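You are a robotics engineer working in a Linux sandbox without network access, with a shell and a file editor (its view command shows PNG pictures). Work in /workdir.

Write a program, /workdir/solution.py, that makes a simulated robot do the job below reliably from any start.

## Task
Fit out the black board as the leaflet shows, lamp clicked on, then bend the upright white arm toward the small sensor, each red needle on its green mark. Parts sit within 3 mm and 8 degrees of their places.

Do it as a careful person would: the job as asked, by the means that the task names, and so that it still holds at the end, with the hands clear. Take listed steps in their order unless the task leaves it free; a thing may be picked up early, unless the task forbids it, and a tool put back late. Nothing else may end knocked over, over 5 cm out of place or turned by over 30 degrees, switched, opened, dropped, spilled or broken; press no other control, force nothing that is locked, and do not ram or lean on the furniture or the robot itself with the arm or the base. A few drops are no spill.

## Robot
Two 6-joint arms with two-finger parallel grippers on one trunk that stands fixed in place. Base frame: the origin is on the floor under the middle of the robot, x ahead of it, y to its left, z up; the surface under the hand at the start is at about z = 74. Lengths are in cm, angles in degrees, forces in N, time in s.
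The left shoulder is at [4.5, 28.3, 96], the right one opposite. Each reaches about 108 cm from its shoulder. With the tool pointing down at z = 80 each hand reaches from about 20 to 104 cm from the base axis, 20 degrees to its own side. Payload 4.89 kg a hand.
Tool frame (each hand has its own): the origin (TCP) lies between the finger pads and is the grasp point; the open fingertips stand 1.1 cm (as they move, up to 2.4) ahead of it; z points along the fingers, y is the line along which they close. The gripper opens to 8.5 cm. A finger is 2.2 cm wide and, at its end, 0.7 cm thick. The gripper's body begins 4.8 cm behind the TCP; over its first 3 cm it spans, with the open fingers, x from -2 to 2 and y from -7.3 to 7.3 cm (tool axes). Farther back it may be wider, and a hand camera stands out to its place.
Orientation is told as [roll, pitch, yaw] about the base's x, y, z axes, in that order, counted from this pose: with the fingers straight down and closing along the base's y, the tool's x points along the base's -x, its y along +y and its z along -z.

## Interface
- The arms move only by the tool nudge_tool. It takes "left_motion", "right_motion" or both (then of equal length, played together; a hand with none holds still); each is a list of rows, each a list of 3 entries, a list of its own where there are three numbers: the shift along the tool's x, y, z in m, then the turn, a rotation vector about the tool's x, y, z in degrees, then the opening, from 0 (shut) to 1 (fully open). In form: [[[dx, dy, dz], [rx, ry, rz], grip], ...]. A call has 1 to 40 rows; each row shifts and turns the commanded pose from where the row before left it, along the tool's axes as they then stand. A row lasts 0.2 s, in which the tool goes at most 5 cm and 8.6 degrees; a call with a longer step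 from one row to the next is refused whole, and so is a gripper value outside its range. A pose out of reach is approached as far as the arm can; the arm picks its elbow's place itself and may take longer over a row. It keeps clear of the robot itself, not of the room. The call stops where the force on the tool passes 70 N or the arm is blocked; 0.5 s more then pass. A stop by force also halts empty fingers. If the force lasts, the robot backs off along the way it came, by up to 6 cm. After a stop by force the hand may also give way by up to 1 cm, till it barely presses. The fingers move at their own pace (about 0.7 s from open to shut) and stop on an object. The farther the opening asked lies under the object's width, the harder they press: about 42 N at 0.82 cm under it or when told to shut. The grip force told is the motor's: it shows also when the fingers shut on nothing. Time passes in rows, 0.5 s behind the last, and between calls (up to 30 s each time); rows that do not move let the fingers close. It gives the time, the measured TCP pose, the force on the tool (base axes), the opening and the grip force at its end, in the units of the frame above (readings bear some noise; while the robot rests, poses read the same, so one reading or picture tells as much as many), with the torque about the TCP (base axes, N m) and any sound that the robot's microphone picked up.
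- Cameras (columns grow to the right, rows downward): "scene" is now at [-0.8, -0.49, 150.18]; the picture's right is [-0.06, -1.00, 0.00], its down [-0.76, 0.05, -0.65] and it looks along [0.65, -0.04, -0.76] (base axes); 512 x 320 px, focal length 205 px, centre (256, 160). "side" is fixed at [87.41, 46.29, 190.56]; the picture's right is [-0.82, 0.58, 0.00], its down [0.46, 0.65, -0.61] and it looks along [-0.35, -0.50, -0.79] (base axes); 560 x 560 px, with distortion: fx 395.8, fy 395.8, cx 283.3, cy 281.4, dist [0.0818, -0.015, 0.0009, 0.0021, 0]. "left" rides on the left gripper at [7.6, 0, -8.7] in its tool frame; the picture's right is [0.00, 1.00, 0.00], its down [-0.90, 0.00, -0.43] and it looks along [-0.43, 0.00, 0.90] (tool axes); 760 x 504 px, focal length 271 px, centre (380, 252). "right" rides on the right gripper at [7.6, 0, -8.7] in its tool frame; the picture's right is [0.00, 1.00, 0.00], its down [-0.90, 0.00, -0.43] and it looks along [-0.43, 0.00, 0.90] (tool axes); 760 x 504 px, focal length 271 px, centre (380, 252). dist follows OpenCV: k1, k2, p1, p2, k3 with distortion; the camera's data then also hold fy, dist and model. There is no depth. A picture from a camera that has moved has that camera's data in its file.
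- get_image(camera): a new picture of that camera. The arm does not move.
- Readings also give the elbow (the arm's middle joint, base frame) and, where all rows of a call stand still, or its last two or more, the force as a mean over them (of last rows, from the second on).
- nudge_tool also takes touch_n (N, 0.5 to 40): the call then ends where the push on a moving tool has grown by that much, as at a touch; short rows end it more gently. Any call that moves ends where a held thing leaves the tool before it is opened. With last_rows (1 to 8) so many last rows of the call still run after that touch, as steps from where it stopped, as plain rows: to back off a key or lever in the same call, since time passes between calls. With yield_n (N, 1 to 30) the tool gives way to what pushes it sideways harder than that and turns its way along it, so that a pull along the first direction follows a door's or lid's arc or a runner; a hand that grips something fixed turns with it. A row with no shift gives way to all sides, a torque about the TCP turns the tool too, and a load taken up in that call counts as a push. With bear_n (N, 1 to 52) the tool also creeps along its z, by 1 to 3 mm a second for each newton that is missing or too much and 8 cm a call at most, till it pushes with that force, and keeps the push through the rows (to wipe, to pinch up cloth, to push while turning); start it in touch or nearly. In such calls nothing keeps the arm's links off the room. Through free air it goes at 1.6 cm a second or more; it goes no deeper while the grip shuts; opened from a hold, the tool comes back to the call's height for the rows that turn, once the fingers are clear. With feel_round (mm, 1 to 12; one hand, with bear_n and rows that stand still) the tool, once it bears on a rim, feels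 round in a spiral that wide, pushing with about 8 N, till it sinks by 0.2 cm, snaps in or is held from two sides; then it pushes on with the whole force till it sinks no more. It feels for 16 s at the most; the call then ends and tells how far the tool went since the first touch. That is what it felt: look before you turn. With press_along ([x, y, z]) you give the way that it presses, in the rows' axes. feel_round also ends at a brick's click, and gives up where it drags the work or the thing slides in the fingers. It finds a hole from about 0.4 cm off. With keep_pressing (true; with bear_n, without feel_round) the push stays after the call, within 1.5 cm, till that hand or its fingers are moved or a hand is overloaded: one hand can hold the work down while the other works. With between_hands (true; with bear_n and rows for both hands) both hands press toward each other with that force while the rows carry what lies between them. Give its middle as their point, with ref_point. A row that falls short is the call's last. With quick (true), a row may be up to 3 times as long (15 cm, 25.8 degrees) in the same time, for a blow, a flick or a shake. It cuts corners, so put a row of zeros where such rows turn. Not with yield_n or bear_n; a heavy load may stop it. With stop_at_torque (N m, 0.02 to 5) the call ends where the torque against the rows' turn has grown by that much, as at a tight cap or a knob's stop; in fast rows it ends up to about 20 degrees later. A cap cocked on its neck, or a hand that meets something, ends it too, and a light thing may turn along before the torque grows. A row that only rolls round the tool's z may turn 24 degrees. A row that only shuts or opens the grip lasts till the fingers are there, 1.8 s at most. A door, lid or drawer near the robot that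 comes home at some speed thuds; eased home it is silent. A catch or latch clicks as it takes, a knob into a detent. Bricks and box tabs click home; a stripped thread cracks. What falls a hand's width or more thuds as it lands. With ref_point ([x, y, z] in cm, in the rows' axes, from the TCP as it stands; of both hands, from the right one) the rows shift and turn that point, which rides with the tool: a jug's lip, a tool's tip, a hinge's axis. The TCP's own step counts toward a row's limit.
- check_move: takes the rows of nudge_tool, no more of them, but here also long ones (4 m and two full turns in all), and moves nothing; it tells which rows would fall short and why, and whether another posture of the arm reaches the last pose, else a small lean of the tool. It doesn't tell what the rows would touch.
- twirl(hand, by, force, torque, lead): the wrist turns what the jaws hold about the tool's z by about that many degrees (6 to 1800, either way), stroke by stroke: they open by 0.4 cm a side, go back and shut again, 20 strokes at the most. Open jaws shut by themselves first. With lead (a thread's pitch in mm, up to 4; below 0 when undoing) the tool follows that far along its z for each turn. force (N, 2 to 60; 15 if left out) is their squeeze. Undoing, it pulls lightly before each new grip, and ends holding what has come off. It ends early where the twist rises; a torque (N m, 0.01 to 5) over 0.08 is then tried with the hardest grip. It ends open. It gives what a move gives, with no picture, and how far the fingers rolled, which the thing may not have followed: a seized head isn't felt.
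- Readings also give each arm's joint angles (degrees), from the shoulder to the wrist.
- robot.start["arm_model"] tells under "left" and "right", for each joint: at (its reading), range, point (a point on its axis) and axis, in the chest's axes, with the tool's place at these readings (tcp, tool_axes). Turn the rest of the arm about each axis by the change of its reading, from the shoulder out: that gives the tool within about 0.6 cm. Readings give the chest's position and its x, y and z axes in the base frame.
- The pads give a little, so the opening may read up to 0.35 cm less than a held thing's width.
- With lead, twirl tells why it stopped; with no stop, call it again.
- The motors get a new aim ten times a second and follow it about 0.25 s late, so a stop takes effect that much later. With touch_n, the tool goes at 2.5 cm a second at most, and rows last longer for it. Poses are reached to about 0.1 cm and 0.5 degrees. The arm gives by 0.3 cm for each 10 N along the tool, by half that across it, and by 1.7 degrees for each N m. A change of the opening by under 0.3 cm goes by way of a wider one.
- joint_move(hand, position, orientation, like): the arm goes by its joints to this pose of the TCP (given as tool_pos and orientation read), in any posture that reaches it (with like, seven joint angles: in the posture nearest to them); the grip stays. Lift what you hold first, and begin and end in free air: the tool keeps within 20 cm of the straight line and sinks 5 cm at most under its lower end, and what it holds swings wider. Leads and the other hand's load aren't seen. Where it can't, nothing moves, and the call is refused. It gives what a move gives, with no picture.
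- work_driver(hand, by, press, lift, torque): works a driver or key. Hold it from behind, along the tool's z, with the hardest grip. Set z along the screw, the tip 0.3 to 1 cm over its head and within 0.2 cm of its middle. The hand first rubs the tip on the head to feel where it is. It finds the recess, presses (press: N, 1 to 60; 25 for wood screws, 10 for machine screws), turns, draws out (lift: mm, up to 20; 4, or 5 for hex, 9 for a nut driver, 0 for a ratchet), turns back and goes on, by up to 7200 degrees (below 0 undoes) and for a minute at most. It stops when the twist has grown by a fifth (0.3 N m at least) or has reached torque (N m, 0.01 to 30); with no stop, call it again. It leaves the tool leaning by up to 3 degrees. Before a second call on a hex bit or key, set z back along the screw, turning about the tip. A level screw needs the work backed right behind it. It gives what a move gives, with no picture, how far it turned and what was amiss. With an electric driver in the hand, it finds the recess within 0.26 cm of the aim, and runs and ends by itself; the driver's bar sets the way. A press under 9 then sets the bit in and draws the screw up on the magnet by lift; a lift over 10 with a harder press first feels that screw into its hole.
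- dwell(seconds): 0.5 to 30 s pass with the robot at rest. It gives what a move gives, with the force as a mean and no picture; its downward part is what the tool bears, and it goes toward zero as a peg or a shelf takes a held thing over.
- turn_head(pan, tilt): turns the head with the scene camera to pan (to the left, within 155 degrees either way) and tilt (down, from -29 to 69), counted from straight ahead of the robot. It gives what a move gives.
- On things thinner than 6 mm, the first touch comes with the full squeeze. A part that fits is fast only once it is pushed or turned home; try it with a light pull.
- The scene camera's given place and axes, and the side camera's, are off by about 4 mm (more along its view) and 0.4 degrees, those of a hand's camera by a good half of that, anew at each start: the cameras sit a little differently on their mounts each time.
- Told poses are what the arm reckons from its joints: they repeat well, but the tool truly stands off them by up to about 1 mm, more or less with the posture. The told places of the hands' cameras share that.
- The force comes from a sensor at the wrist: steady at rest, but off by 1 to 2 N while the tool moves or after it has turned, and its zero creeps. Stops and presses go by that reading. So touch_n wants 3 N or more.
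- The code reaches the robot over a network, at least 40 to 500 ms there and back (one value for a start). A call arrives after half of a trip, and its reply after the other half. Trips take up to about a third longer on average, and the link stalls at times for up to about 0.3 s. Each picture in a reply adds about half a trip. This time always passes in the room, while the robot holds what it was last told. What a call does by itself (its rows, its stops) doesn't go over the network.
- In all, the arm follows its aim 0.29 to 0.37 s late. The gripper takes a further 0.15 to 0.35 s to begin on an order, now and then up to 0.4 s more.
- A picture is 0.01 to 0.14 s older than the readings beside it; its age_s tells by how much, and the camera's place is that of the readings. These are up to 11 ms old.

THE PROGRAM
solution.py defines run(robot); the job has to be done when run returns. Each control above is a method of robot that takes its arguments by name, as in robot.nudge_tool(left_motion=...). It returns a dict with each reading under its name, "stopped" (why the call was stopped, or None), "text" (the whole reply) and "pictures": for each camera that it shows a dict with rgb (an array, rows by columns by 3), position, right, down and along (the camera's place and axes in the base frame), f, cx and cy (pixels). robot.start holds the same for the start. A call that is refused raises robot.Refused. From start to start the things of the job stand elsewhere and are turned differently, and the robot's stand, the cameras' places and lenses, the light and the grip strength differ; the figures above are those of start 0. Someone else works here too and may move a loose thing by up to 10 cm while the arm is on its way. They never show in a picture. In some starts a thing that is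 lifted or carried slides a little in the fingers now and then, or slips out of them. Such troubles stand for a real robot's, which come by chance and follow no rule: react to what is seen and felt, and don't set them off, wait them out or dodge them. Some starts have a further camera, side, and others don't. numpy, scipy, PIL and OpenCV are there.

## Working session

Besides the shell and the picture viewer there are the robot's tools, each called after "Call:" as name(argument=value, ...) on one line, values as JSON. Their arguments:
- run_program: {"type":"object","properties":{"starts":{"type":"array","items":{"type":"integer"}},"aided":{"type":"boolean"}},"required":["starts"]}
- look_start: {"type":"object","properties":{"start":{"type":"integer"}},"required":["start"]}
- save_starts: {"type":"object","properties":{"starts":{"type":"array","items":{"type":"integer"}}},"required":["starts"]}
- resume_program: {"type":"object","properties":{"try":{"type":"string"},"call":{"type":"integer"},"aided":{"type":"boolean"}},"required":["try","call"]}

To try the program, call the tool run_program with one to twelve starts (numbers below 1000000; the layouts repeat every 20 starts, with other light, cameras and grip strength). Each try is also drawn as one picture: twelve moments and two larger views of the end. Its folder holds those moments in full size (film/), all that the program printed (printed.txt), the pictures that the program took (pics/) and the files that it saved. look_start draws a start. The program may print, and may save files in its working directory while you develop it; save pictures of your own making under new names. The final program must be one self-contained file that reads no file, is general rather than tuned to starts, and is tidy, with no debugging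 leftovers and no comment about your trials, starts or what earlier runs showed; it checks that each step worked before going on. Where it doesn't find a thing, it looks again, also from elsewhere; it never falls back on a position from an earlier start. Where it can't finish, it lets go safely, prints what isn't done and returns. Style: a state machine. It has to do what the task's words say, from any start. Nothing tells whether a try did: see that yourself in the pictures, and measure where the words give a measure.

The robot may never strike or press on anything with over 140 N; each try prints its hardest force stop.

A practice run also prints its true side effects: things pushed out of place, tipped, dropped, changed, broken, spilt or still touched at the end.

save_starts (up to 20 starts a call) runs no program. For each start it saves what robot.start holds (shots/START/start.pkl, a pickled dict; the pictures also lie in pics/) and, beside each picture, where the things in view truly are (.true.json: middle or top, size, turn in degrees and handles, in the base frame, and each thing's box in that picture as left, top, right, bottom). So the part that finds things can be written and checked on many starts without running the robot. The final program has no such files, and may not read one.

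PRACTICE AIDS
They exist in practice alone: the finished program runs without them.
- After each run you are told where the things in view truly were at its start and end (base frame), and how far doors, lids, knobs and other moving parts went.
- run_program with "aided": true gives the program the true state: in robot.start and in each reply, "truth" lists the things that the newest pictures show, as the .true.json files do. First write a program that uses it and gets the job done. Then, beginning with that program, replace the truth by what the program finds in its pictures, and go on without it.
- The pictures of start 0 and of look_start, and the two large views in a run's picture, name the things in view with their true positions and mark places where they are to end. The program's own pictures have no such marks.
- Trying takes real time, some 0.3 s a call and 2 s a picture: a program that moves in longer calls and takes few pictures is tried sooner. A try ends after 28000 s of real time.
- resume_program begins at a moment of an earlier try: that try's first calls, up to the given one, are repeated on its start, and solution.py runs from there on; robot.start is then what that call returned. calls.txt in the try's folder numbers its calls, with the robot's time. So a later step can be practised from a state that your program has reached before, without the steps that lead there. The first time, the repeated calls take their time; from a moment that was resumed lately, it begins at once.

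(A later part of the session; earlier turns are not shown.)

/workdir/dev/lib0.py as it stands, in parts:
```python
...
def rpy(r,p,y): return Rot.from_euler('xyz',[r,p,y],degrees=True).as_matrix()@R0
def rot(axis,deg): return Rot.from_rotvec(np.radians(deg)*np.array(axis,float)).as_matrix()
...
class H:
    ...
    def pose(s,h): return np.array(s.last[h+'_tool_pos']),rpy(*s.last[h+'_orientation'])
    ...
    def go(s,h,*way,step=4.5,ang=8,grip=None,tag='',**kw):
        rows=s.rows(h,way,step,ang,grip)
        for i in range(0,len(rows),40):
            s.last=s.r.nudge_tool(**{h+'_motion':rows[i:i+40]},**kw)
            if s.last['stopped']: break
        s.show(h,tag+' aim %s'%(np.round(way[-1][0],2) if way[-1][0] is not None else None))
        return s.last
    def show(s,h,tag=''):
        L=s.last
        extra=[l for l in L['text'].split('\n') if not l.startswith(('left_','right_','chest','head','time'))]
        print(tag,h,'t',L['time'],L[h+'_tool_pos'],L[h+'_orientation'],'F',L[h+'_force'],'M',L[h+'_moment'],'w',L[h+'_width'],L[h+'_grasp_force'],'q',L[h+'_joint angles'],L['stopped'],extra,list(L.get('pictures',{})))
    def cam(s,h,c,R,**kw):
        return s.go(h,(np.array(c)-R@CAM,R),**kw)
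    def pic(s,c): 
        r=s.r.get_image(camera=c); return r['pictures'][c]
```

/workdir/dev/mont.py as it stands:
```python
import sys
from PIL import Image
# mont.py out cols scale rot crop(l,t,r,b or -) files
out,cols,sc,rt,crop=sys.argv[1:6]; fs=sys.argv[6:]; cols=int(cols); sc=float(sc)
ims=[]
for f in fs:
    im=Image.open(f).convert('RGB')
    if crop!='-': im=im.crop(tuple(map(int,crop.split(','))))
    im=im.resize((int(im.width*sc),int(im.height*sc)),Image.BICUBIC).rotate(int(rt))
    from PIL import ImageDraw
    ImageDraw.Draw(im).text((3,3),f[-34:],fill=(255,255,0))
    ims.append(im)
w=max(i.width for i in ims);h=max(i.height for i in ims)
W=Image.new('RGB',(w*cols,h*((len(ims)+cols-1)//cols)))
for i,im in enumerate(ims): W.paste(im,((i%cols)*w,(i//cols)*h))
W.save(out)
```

View /tmp/m.png

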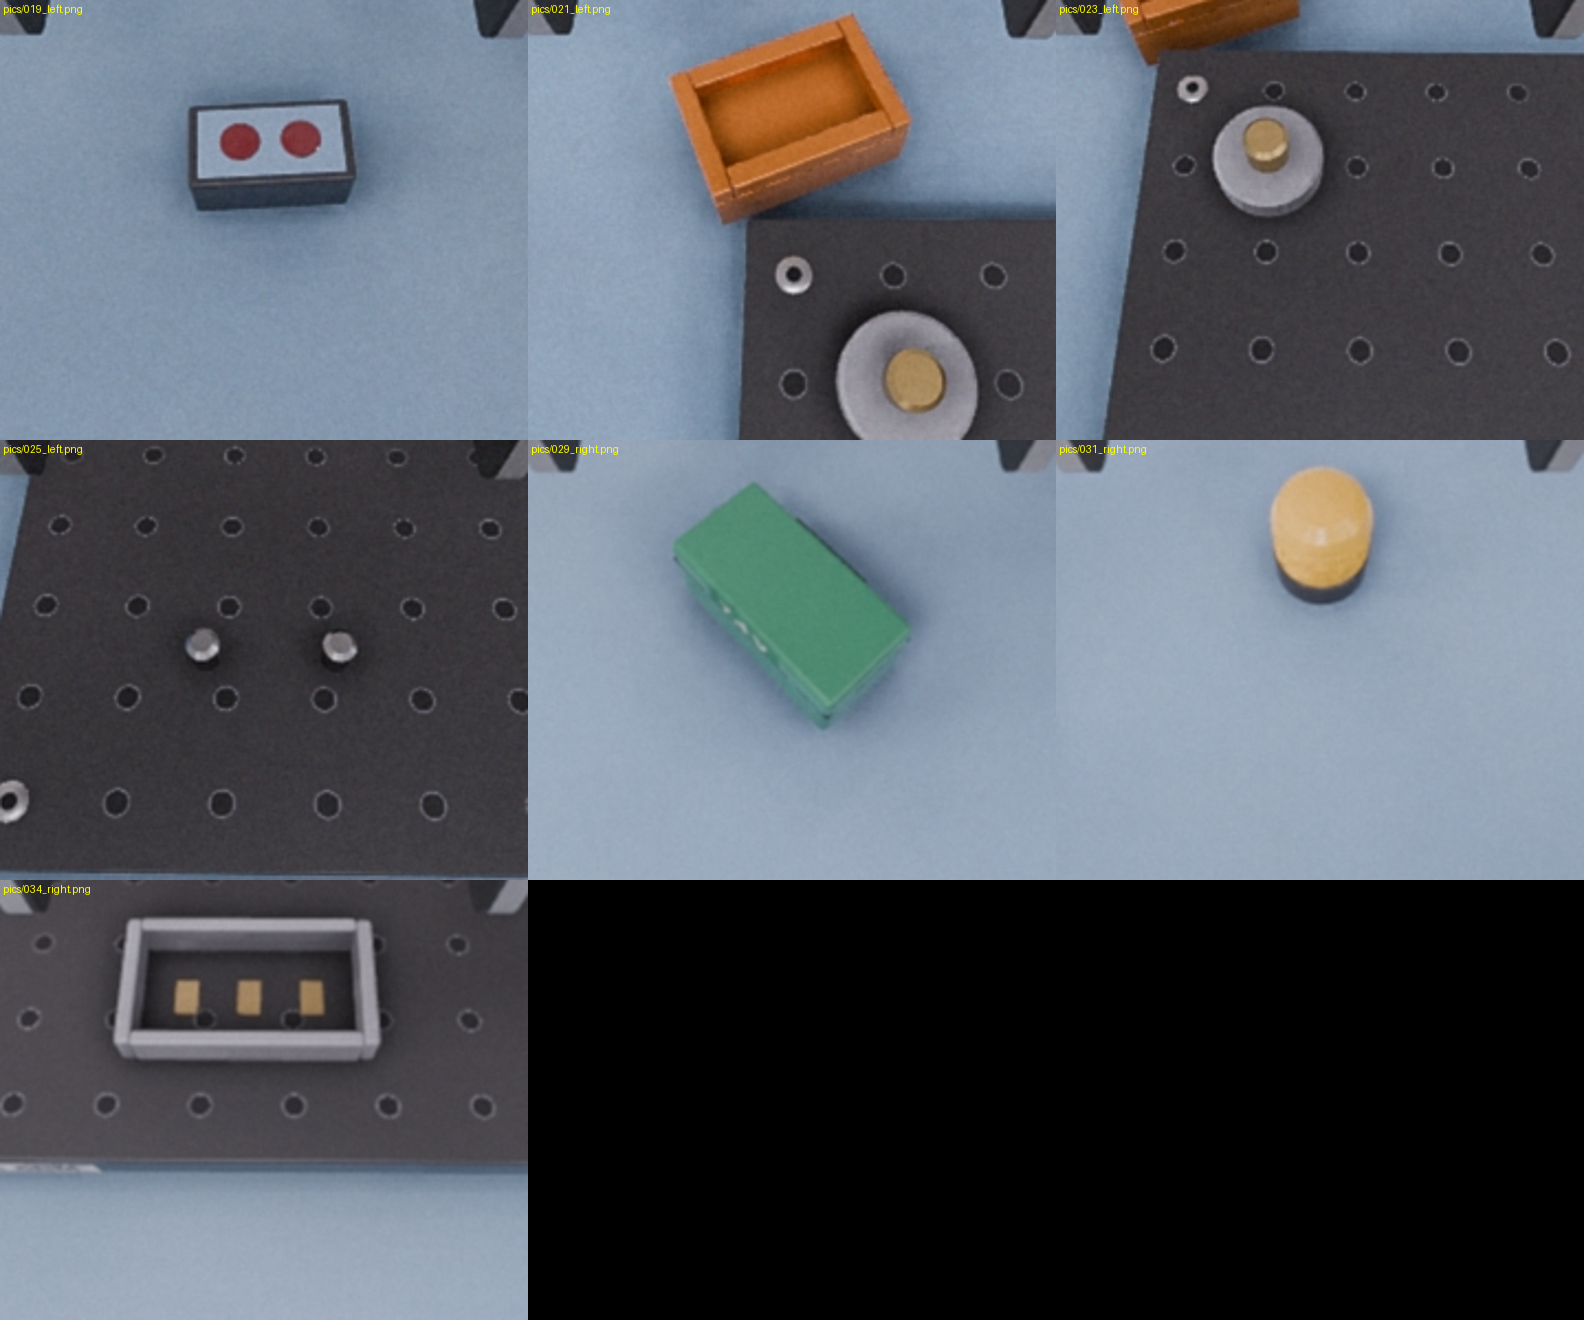

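View /tmp/m2.png

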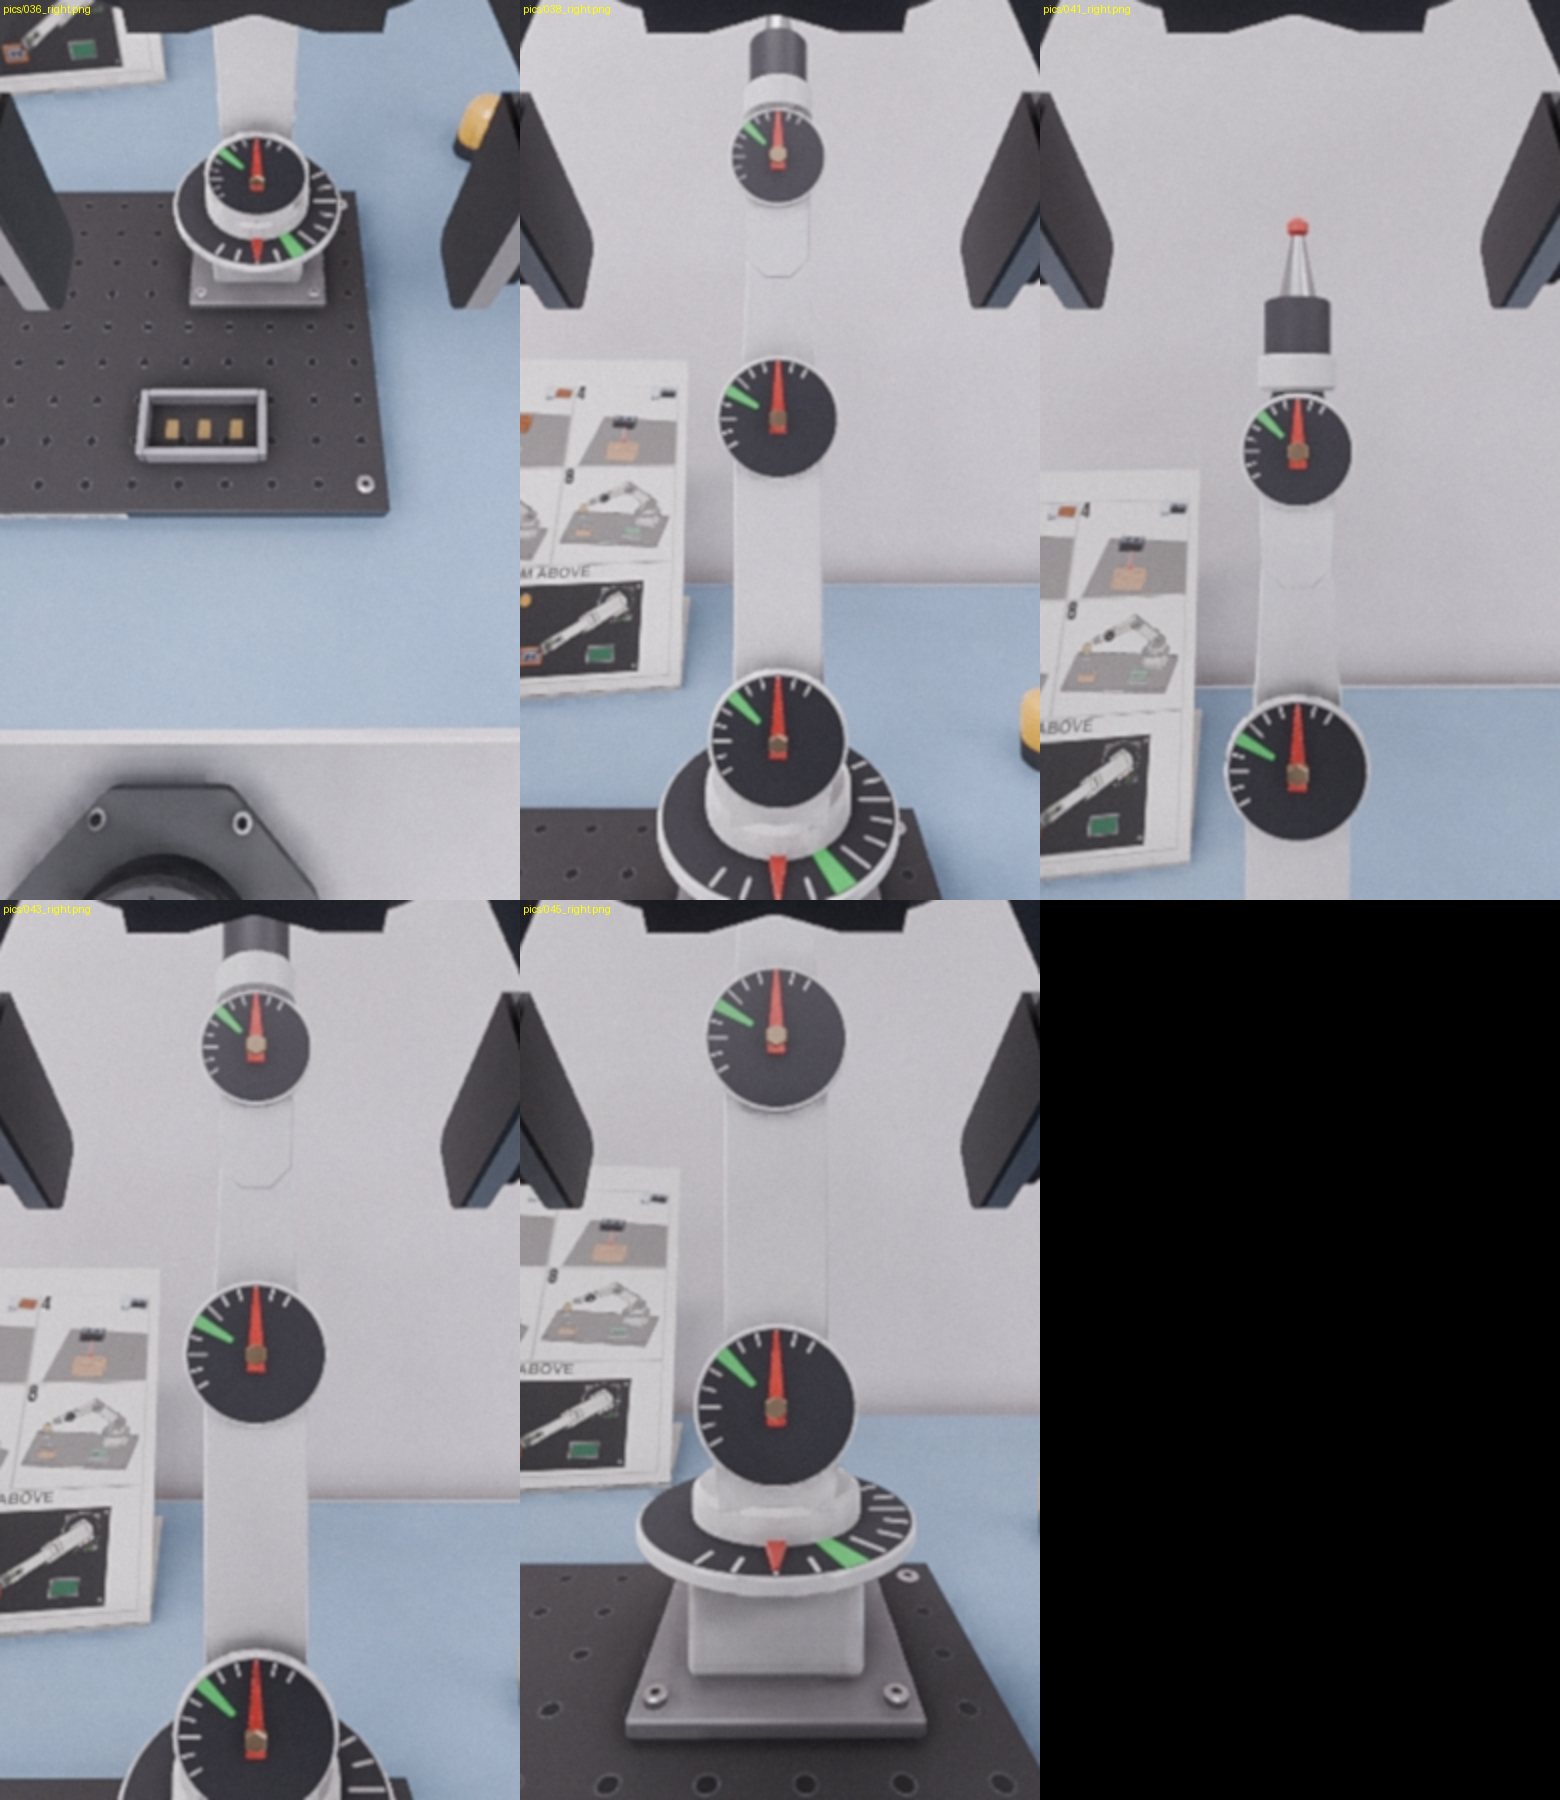

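```bash
cd /workdir; sed -i "s/if not l.startswith(('left_','right_'/if not l.startswith(('left','right'/" dev/lib0.py; cat dev/lib0.py > solution.py; cat >> solution.py <<'E'
def run(robot):
    h=H(robot)
    n=rot([0,0,1],7)@np.array([-np.cos(.35),0,np.sin(.35)]); up=rot([0,0,1],7)@np.array([np.sin(.35),0,np.cos(.35)]); lf=rot([0,0,1],7)@np.array([0,1,0])
    c=np.array([85.7,15.4,87.3])
    R=rpy(0,-5,7)
    h.go('left',([60,20,105],R))
    for u,l in ((9,5),(9,-5),(9,-13)):
        h.cam('left',c+n*10+up*u+lf*l,R); h.pic('left')
    for u,l in ((-4,3),(-4,-12)):
        h.cam('left',c+n*13+up*u+lf*l,rpy(0,-15,7)); h.pic('left')
    R=rpy(0,-64.4,-90)
    h.go('left',([60,15,105],rpy(0,0,0)))
    h.cam('left',[64,3,108],R); h.pic('left')
    h.cam('left',[64,3,98],R); h.pic('left')
    h.cam('left',[64,3,88],R); h.pic('left')
    h.go('left',([60,25,105],rpy(0,0,0)))
    for yaw in (-47,43,133):
        R=rpy(0,-25,yaw); a=R@np.array([-.43,0,.9])
        h.cam('right',np.array([56.4,-38.9,75.5])-a*13+[0,0,3],R); h.pic('right')
    h.go('right',([56,-39,95],rpy(0,0,0)))
    h.go('right',([56.4,-38.9,85],rpy(0,0,43)),([56.4,-38.9,80],rpy(0,0,43)))
    h.go('right',([56.4,-38.9,77],rpy(0,0,43)),step=1)
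    h.go('right',(None,None),grip=0); h.pic('right')
    h.go('right',([56.4,-38.9,90],None),([40,-20,105],rpy(0,0,0)),([40,-5,105],rpy(80,0,0)))
    h.cam('left',[40,10,106],rpy(0,-64.4,-90)); h.pic('left')
    h.pic('side')
E
```

```text
(no output)
```

Call:
run_program(starts=[0], aided=true)

```text
start 0: the program ran to its end; ended at 55 s after 34 calls; force stops 0; side effects: teach battery is still touched; picture: runs/003_start0/film.png
truly, at the start (base frame, cm): battery pack middle [56.4, -38.9, 75.5], turned 43.0 degrees; sensor nest middle [73.0, 13.1, 75.2], turned 112.0 degrees; small target sensor middle [68.9, 25.9, 75.1], turned 94.0 degrees; warning lamp middle [75.8, -30.5, 76.1], turned 166.0 degrees; teaching arm elbow middle [64.0, -13.8, 100.2], turned to -0.0 degrees (shut -15.0, open 90.0); teaching arm wrist middle [64.0, -13.8, 108.7], turned to -0.0 degrees (shut -15.0, open 90.0); teaching arm shoulder middle [63.9, -13.8, 89.5], turned to 0.0 degrees (shut -15.0, open 60.0); teaching arm turret middle [63.8, -13.8, 82.2], turned to 0.0 degrees (shut -30.0, open 60.0); leaflet middle [90.5, 16.0, 87.3], turned -83.0 degrees
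truly, at the end (base frame, cm): battery pack middle [40.0, -3.5, 104.7], turned 0.0 degrees; sensor nest middle [73.0, 13.1, 75.2], turned 112.0 degrees; small target sensor middle [68.9, 25.9, 75.1], turned 94.0 degrees; warning lamp middle [75.8, -30.5, 76.1], turned 166.0 degrees; teaching arm wrist middle [64.0, -13.8, 108.7], turned to -0.0 degrees (shut -15.0, open 90.0); teaching arm elbow middle [64.0, -13.8, 100.2], turned to -0.0 degrees (shut -15.0, open 90.0); teaching arm shoulder middle [63.9, -13.8, 89.5], turned to 0.0 degrees (shut -15.0, open 60.0); teaching arm turret middle [63.8, -13.8, 82.2], turned to 0.0 degrees (shut -30.0, open 60.0)
truly, parts that move: teaching arm elbow turns from -15 (shut) to 90 (open) degrees: -0 at the start, -0 to -0 on the way, -0 at the end; teaching arm wrist turns from -15 (shut) to 90 (open) degrees: -0 at the start, -0 to -0 on the way, -0 at the end; teaching arm shoulder turns from -15 (shut) to 60 (open) degrees: 0 at the start, 0 to 0 on the way, 0 at the end; teaching arm turret turns from -30 (shut) to 60 (open) degrees: 0 at the start, 0 to 0 on the way, 0 at the end
3.9, 14.1, 0.0, 87.9, 102.4, 90.4, 13.8] None [] []
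 aim [ 64.    -8.13 111.09] left t 19.4 [64.03, -8.12, 111.2] [-0.6, -64.5, -89.6] F [-3.0, -0.3, 2.1] M [0.22, -0.34, 0.35] w 8.51 0.0 q [14.0, 26.4, 0.0, 89.1, 141.9, 28.7, -60.2] None [] []
 aim [ 64.    -8.13 101.09] left t 21.1 [64.0, -8.16, 101.08] [0.6, -64.5, -90.6] F [-2.8, 0.0, 2.2] M [0.24, -0.34, 0.36] w 8.51 0.1 q [14.0, 33.6, 0.0, 94.9, 155.6, 28.8, -60.1] None [] []
 aim [64.   -8.13 91.09] left t 22.7 [63.96, -8.07, 91.08] [-0.4, -64.5, -89.8] F [-3.0, 0.0, 2.4] M [0.26, -0.35, 0.38] w 8.51 0.1 q [13.9, 43.0, 0.0, 97.0, 166.4, 28.8, -60.3] None [] []
 aim [ 60  25 105] left t 26.6 [59.88, 24.95, 105.15] [0.1, -0.1, 0.2] F [0.2, 0.2, 0.0] M [-0.02, 0.0, -0.01] w 8.51 0.1 q [3.9, 9.0, 0.0, 93.8, 102.8, 90.1, 4.1] None [] []
 aim [ 56.78 -39.31  82.07] right t 28.8 [56.81, -39.35, 82.12] [0.0, -25.1, -47.2] F [-0.7, 0.2, -0.4] M [-0.04, -0.15, 0.06] w 8.51 0.0 q [-4.2, 21.3, 0.0, 131.3, 171.5, 106.8, 40.1] None [] []
 aim [ 56.81 -38.52  82.07] right t 32.3 [56.75, -38.49, 82.03] [0.0, -25.0, 43.3] F [0.0, -0.5, -0.3] M [0.12, -0.05, 0.0] w 8.51 0.1 q [-22.5, 17.5, 0.0, 134.0, 162.3, 67.4, -63.7] None [] []
 aim [ 56.02 -38.49  82.07] right t 35.7 [56.06, -38.47, 82.04] [-0.2, -25.0, 133.0] F [1.5, -0.9, 0.1] M [0.16, 0.19, -0.02] w 8.51 0.1 q [-17.6, 24.7, 0.0, 108.7, 111.3, 77.9, -153.0] None [] []
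 aim [ 56 -39  95] right t 40.1 [56.09, -39.06, 94.97] [0.1, 0.2, 0.2] F [0.4, -0.5, -0.5] M [0.07, 0.07, -0.02] w 8.51 0.1 q [-12.1, 5.6, 0.0, 113.5, 118.9, 90.0, -12.3] None [] []
 aim [ 56.4 -38.9  80. ] right t 42.6 [56.38, -38.93, 80.05] [0.1, 0.2, 42.9] F [0.1, -1.2, -1.0] M [0.18, 0.04, -0.01] w 8.51 0.0 q [-11.8, 21.0, 0.0, 122.2, 143.0, 90.1, -54.7] None [] []
 aim [ 56.4 -38.9  77. ] right t 44.2 [56.36, -38.82, 77.03] [-0.2, -0.1, 42.9] F [0.6, -0.8, 0.2] M [0.13, 0.1, -0.01] w 8.51 0.0 q [-11.8, 25.0, 0.0, 123.3, 148.5, 90.0, -54.7] None [] []
 aim None right t 46.0 [56.36, -38.82, 77.03] [-0.2, -0.1, 42.9] F [0.6, -1.1, 0.8] M [0.14, 0.08, -0.02] w 3.0 42.0 q [-11.8, 24.9, 0.0, 123.3, 148.5, 90.0, -54.7] None [] []
 aim [ 40  -5 105] right t 51.2 [40.04, -5.06, 105.05] [79.9, 0.1, 0.1] F [0.5, -3.0, 1.0] M [-0.22, -0.05, 0.08] w 3.0 41.5 q [-0.5, -3.9, 0.0, 140.7, 133.4, 10.1, -3.3] None [] []
 aim [ 40.    -1.13 109.09] left t 54.9 [39.93, -1.14, 109.13] [0.4, -64.4, -90.3] F [-2.8, 0.1, 1.8] M [0.21, -0.31, 0.32] w 8.51 0.1 q [12.6, -4.3, 0.0, 130.1, 150.5, 28.5, -62.6] None [] []
```

```bash
cd /workdir/runs/003_start0; ls pics/*.png | tr '\n' ' '; L=($(ls pics/*left.png | grep -v 000_)); R=($(ls pics/*right.png | grep -v 000_)); python3 /workdir/dev/mont.py /tmp/m.png 2 1.6 180 130,130,630,450 ${L[@]:0:5};  python3 /workdir/dev/mont.py /tmp/m2.png 4 1.6 180 260,60,500,450 ${L[@]:5:4} ${R[@]}
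```

```text
pics/000_left.png pics/000_right.png pics/000_scene.png pics/000_side.png pics/003_left.png pics/006_left.png pics/008_left.png pics/010_left.png pics/013_left.png pics/017_left.png pics/019_left.png pics/021_left.png pics/025_right.png pics/028_right.png pics/030_right.png pics/037_right.png pics/041_left.png pics/042_side.png 
```

View /tmp/m.png

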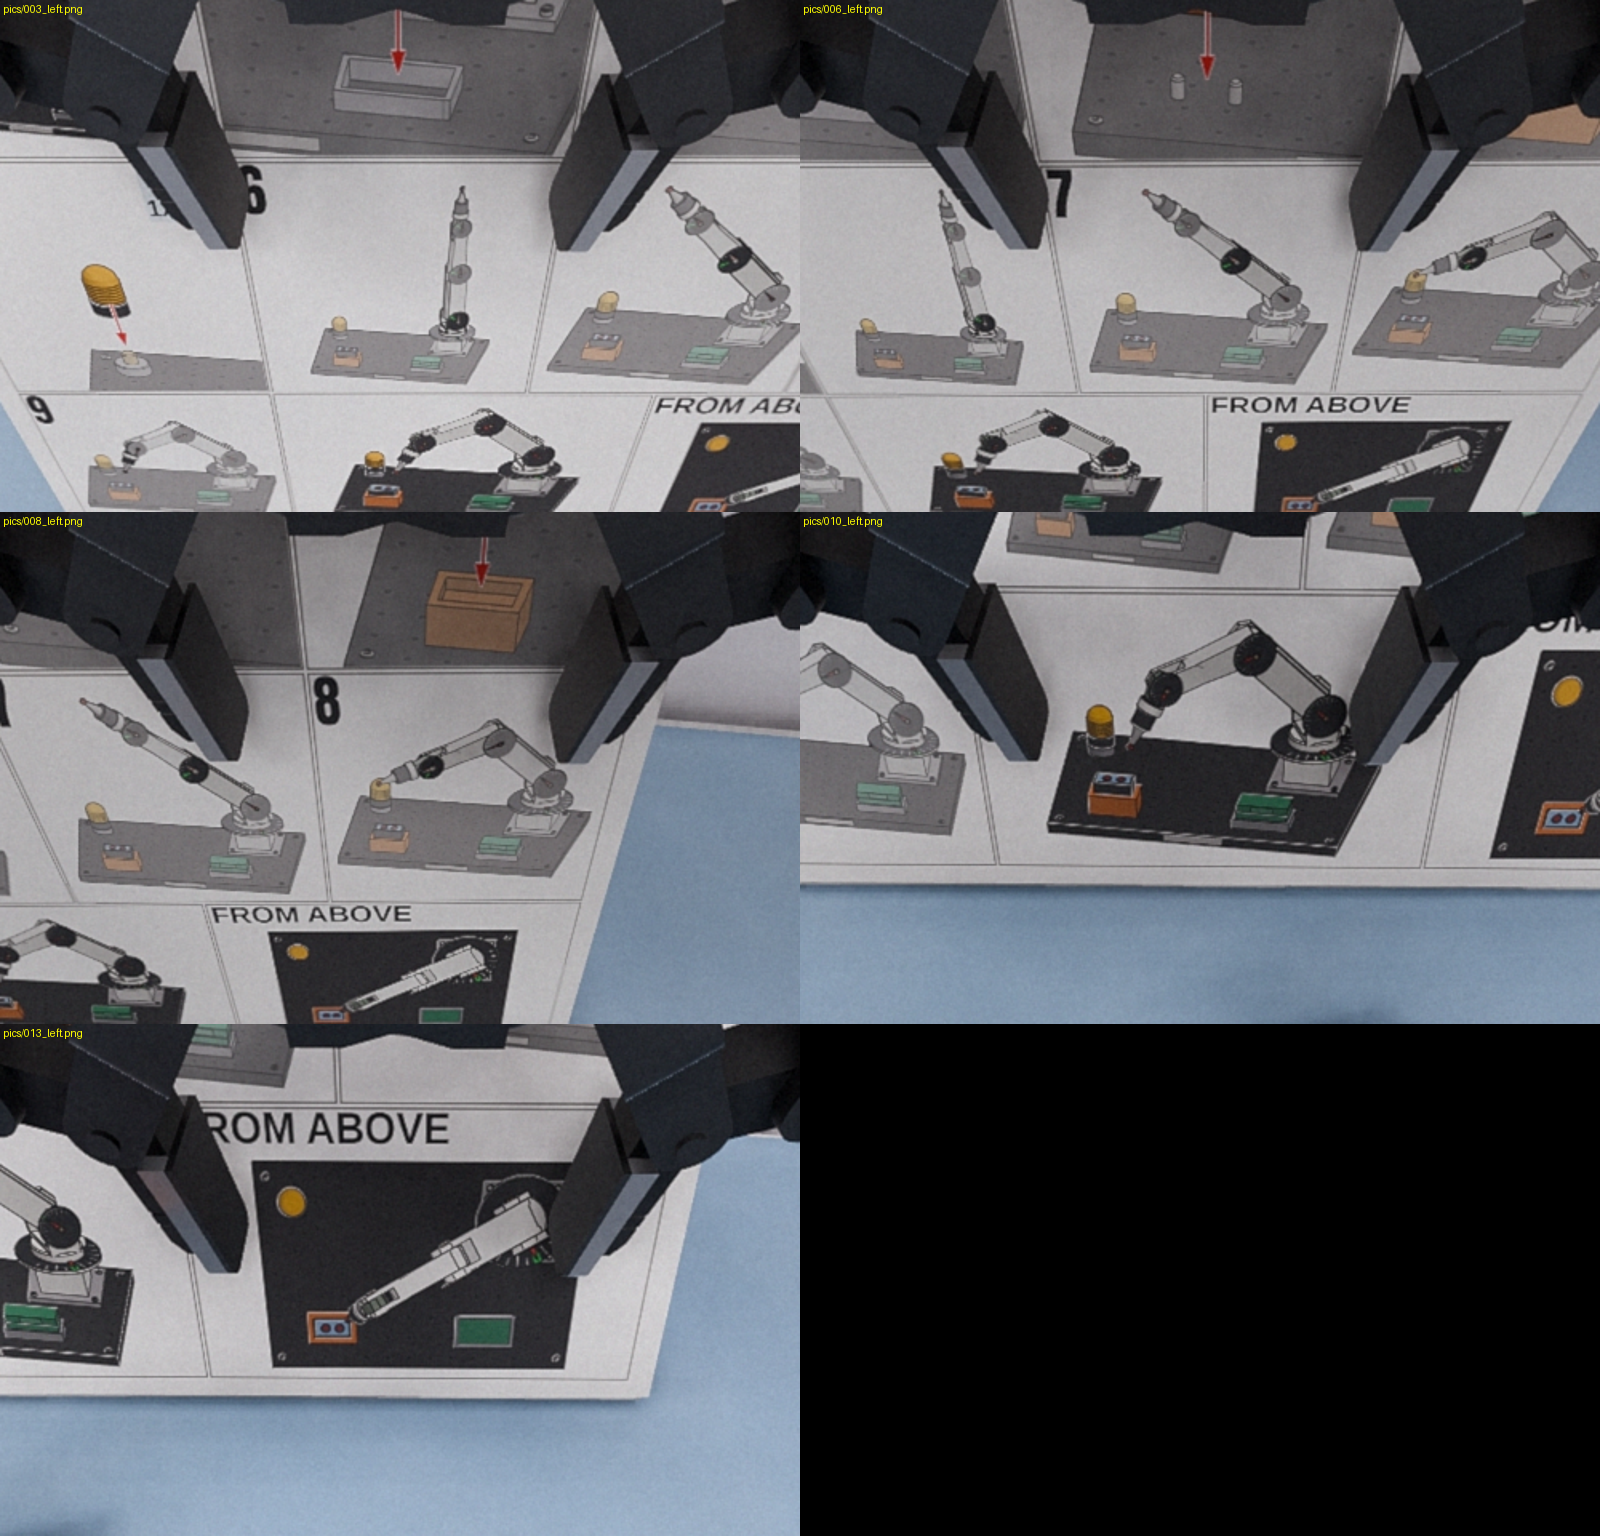

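View /tmp/m2.png

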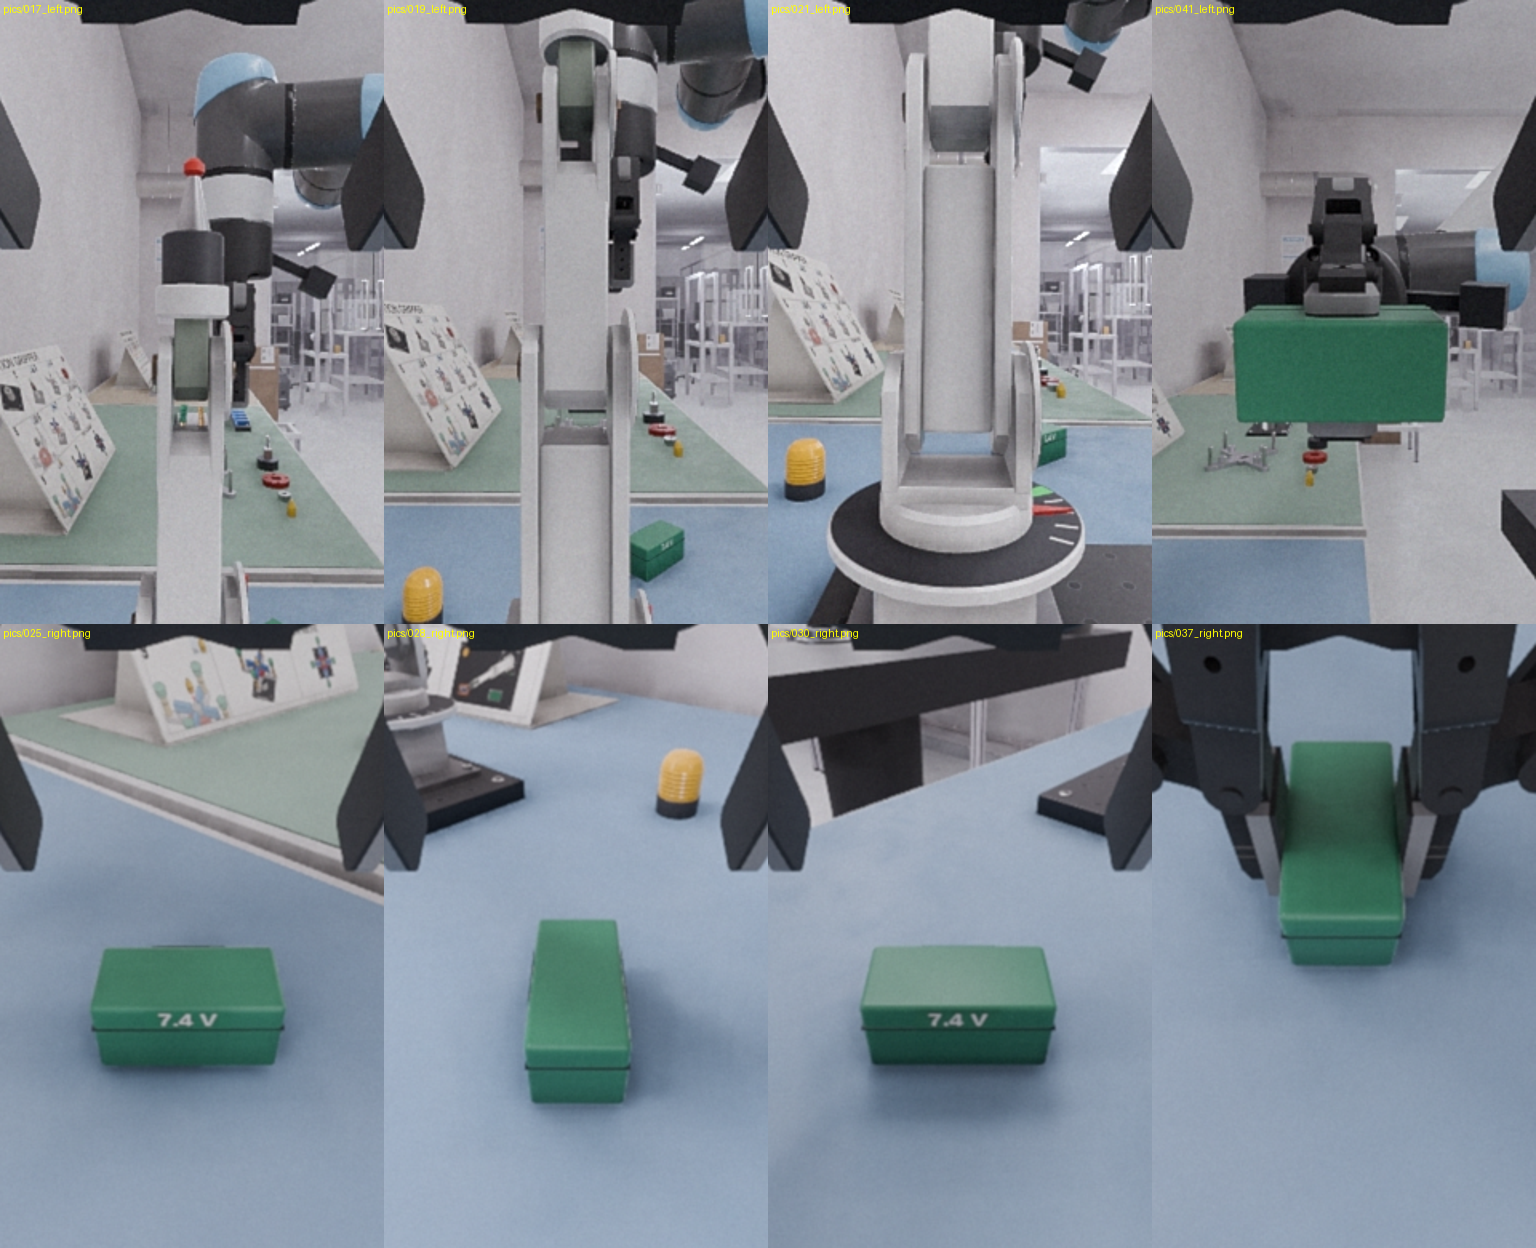

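```bash
cd /workdir; cat > dev/u.py <<'E'
import numpy as np, cv2, json, pickle, glob
from PIL import Image
def load(f):
    f=f.replace('.png','')
    d=json.load(open(f+'.json')); d['rgb']=np.array(Image.open(f+'.png').convert('RGB')); return d
def proj(d,P):
    M=np.array([d['right'],d['down'],d['along']]); c=(np.array(P)-d['position'])@M.T
    return c[...,:2]/c[...,2:]*d['f']+[d['cx']-.5,d['cy']-.5]
def rect(d,o,eu,ev,ur,vr,s,grid=1):
    u=np.arange(ur[0],ur[1],1/s);v=np.arange(vr[1],vr[0],-1/s)
    U,V=np.meshgrid(u,v); P=np.array(o)+U[...,None]*eu+V[...,None]*ev
    m=proj(d,P).astype(np.float32); im=cv2.remap(d['rgb'],m[...,0],m[...,1],cv2.INTER_CUBIC)
    if grid:
        for a in np.arange(np.ceil(ur[0]/grid)*grid,ur[1],grid):
            cv2.putText(im,'%g'%a,(int((a-ur[0])*s)-5,12),0,.4,(255,0,255))
            for b in np.arange(np.ceil(vr[0]/grid)*grid,vr[1],grid):
                cv2.circle(im,(int(round((a-ur[0])*s)),int(round((vr[1]-b)*s))),1,(255,0,255),-1)
        for b in np.arange(np.ceil(vr[0]/grid)*grid,vr[1],grid): cv2.putText(im,'%g'%b,(0,int((vr[1]-b)*s)+4),0,.4,(255,0,255))
    return im
def tile(ims,cols):
    w=max(i.shape[1] for i in ims);h=max(i.shape[0] for i in ims)
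    W=np.zeros((h*((len(ims)+cols-1)//cols),w*cols,3),np.uint8)
    for i,im in enumerate(ims):
        if im.ndim==2: im=np.dstack([im]*3)
        W[(i//cols)*h:(i//cols)*h+im.shape[0],(i%cols)*w:(i%cols)*w+im.shape[1]]=im
    return W
def save(f,im): Image.fromarray(im).save(f)
def truth(s):
    th={}
    for c in ['scene','left','right','side']:
        for t in json.load(open(f'/workdir/shots/{s}/pics/000_{c}.true.json'))['things']: th[t['name']]=t
    return th
X,Y,Z=np.eye(3)
E
cd dev; python3 - <<'E'
from u import *
r='/workdir/runs/002_start0/pics/'
o=[64,-13.75,75.2]
save('/tmp/m.png',tile([rect(load(r+f),o,Y,-X,(-8,29),(-7,19),21,2) for f in ['000_left','036_right','025_left','034_right']],2))
r3='/workdir/runs/003_start0/pics/'
o=[64,-13.75,0]
save('/tmp/m2.png',tile([rect(load(r+'041_right'),o,Y,Z,(-5,5),(96,116),40),rect(load(r3+'017_left'),o,X,Z,(-5,5),(96,116),40),rect(load(r+'045_right'),[62,-13.75,0],Y,Z,(-5,5),(79,99),40),rect(load(r3+'021_left'),[64,-12.5,0],X,Z,(-5,5),(79,99),40),],4))
E
```

```text
(no output)
```

View /tmp/m.png

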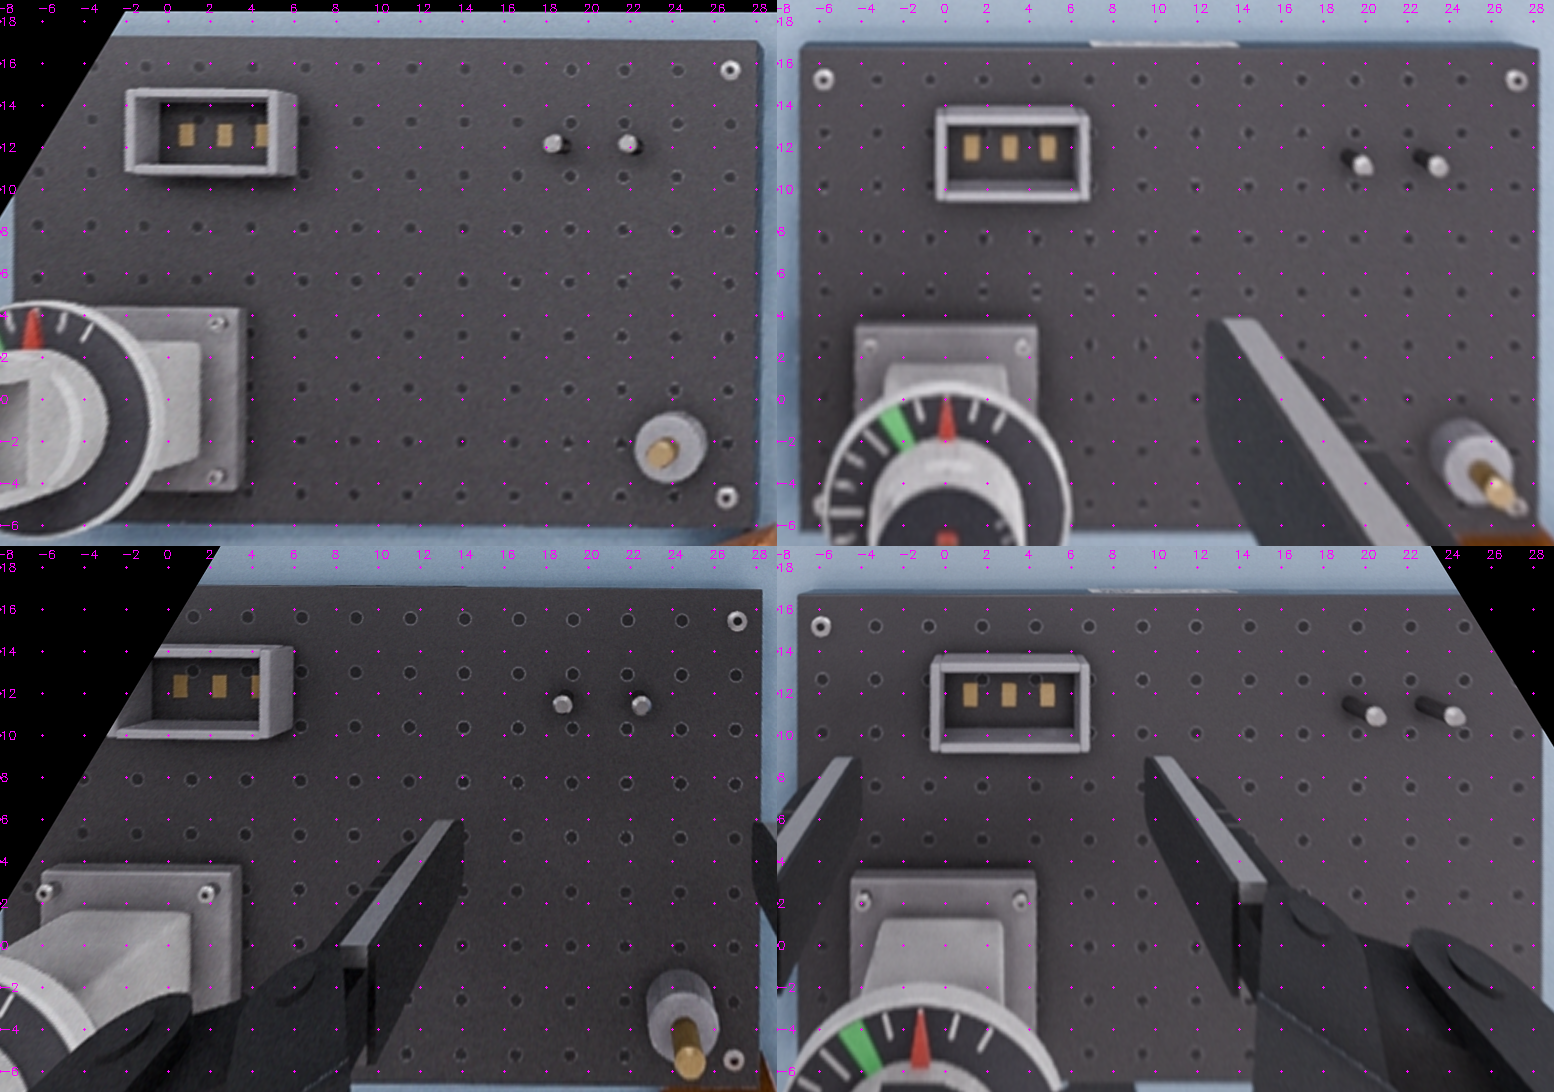

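View /tmp/m2.png

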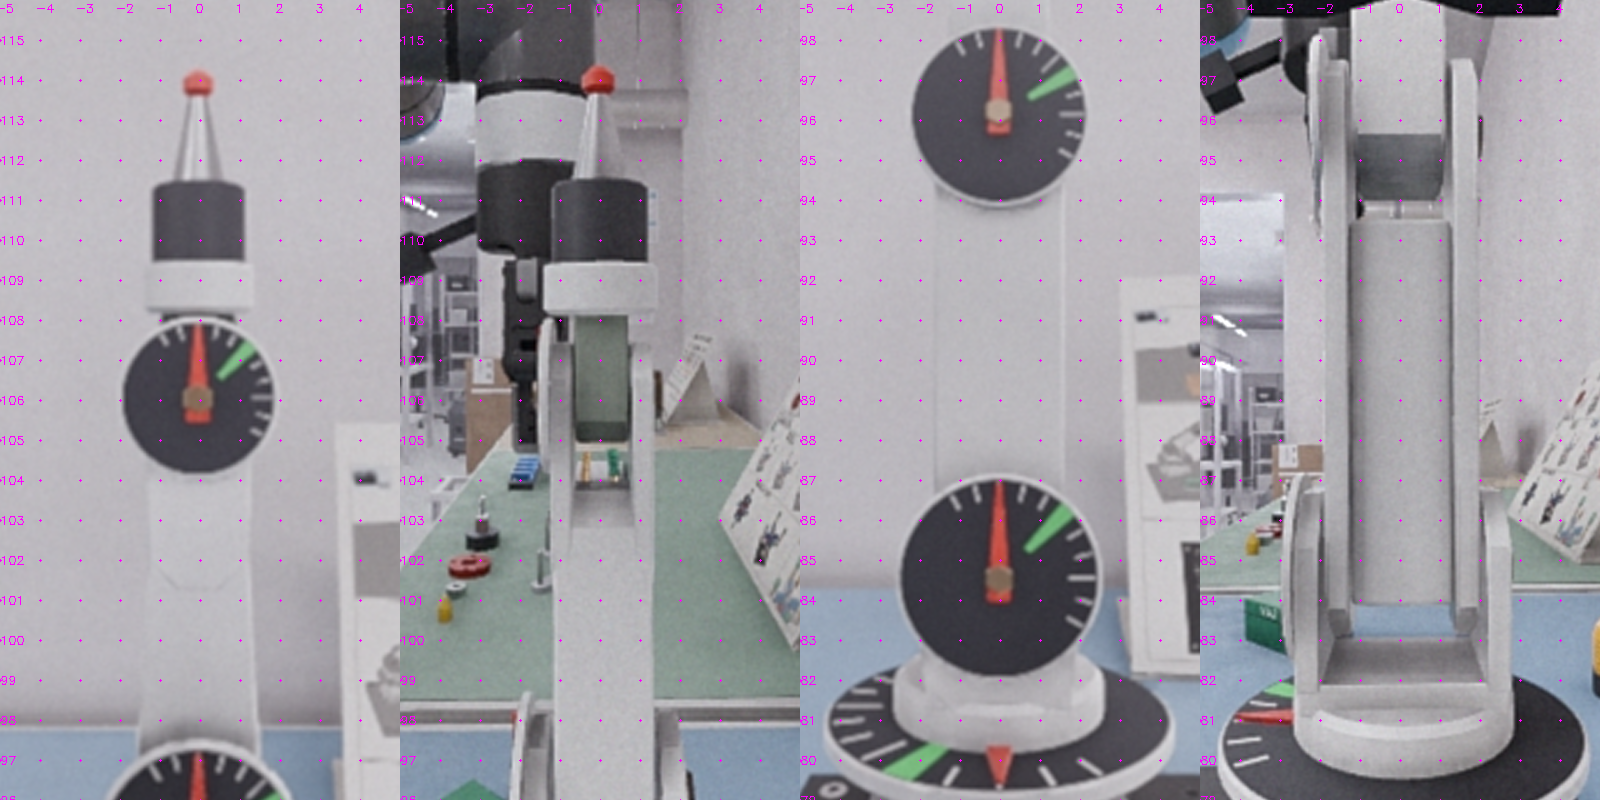

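```bash
cd /workdir; cat dev/lib0.py > solution.py; cat >> solution.py <<'E'
def run(robot):
    h=H(robot)
    T={t['name']:t for t in robot.start['truth']}
    o=np.array(T['teaching arm shoulder']['pivot']); o[2]=0
    def view(hand,p,R):
        h.go(hand,(o+p,R),(None,None),(None,None)); h.pic(hand)
    h.go('right',(h.pose('right')[0]+[-5,-15,0],None))
    view('left',[-6,22,88],rpy(0,0,0))
    view('left',[-10,21,83],rpy(0,0,0))
    view('left',[2,23,83],rpy(0,0,0))
    view('left',[-6,21,85],rpy(0,0,80))
    view('left',[-6,18,85],rpy(0,0,-80))
    view('left',[-10,21,85],rpy(0,0,-130))
    view('left',[-9,21,85],rpy(0,-25,0))
    h.go('left',(o+[-15,45,100],rpy(0,0,0)))
    h.go('right',(o+[-16,-15,100],rpy(0,0,0)))
    view('right',[-12,5,90],rpy(0,0,0))
    view('right',[-10,4,83],rpy(0,0,0))
    view('right',[-12,6,85],rpy(0,0,80))
    view('right',[-12,3,85],rpy(0,0,-80))
    view('right',[-12,5,85],rpy(0,-25,0))
    h.go('right',(o+[-16,-25,100],rpy(0,0,0)))
    h.pic('scene')
E
```

```text
(no output)
```

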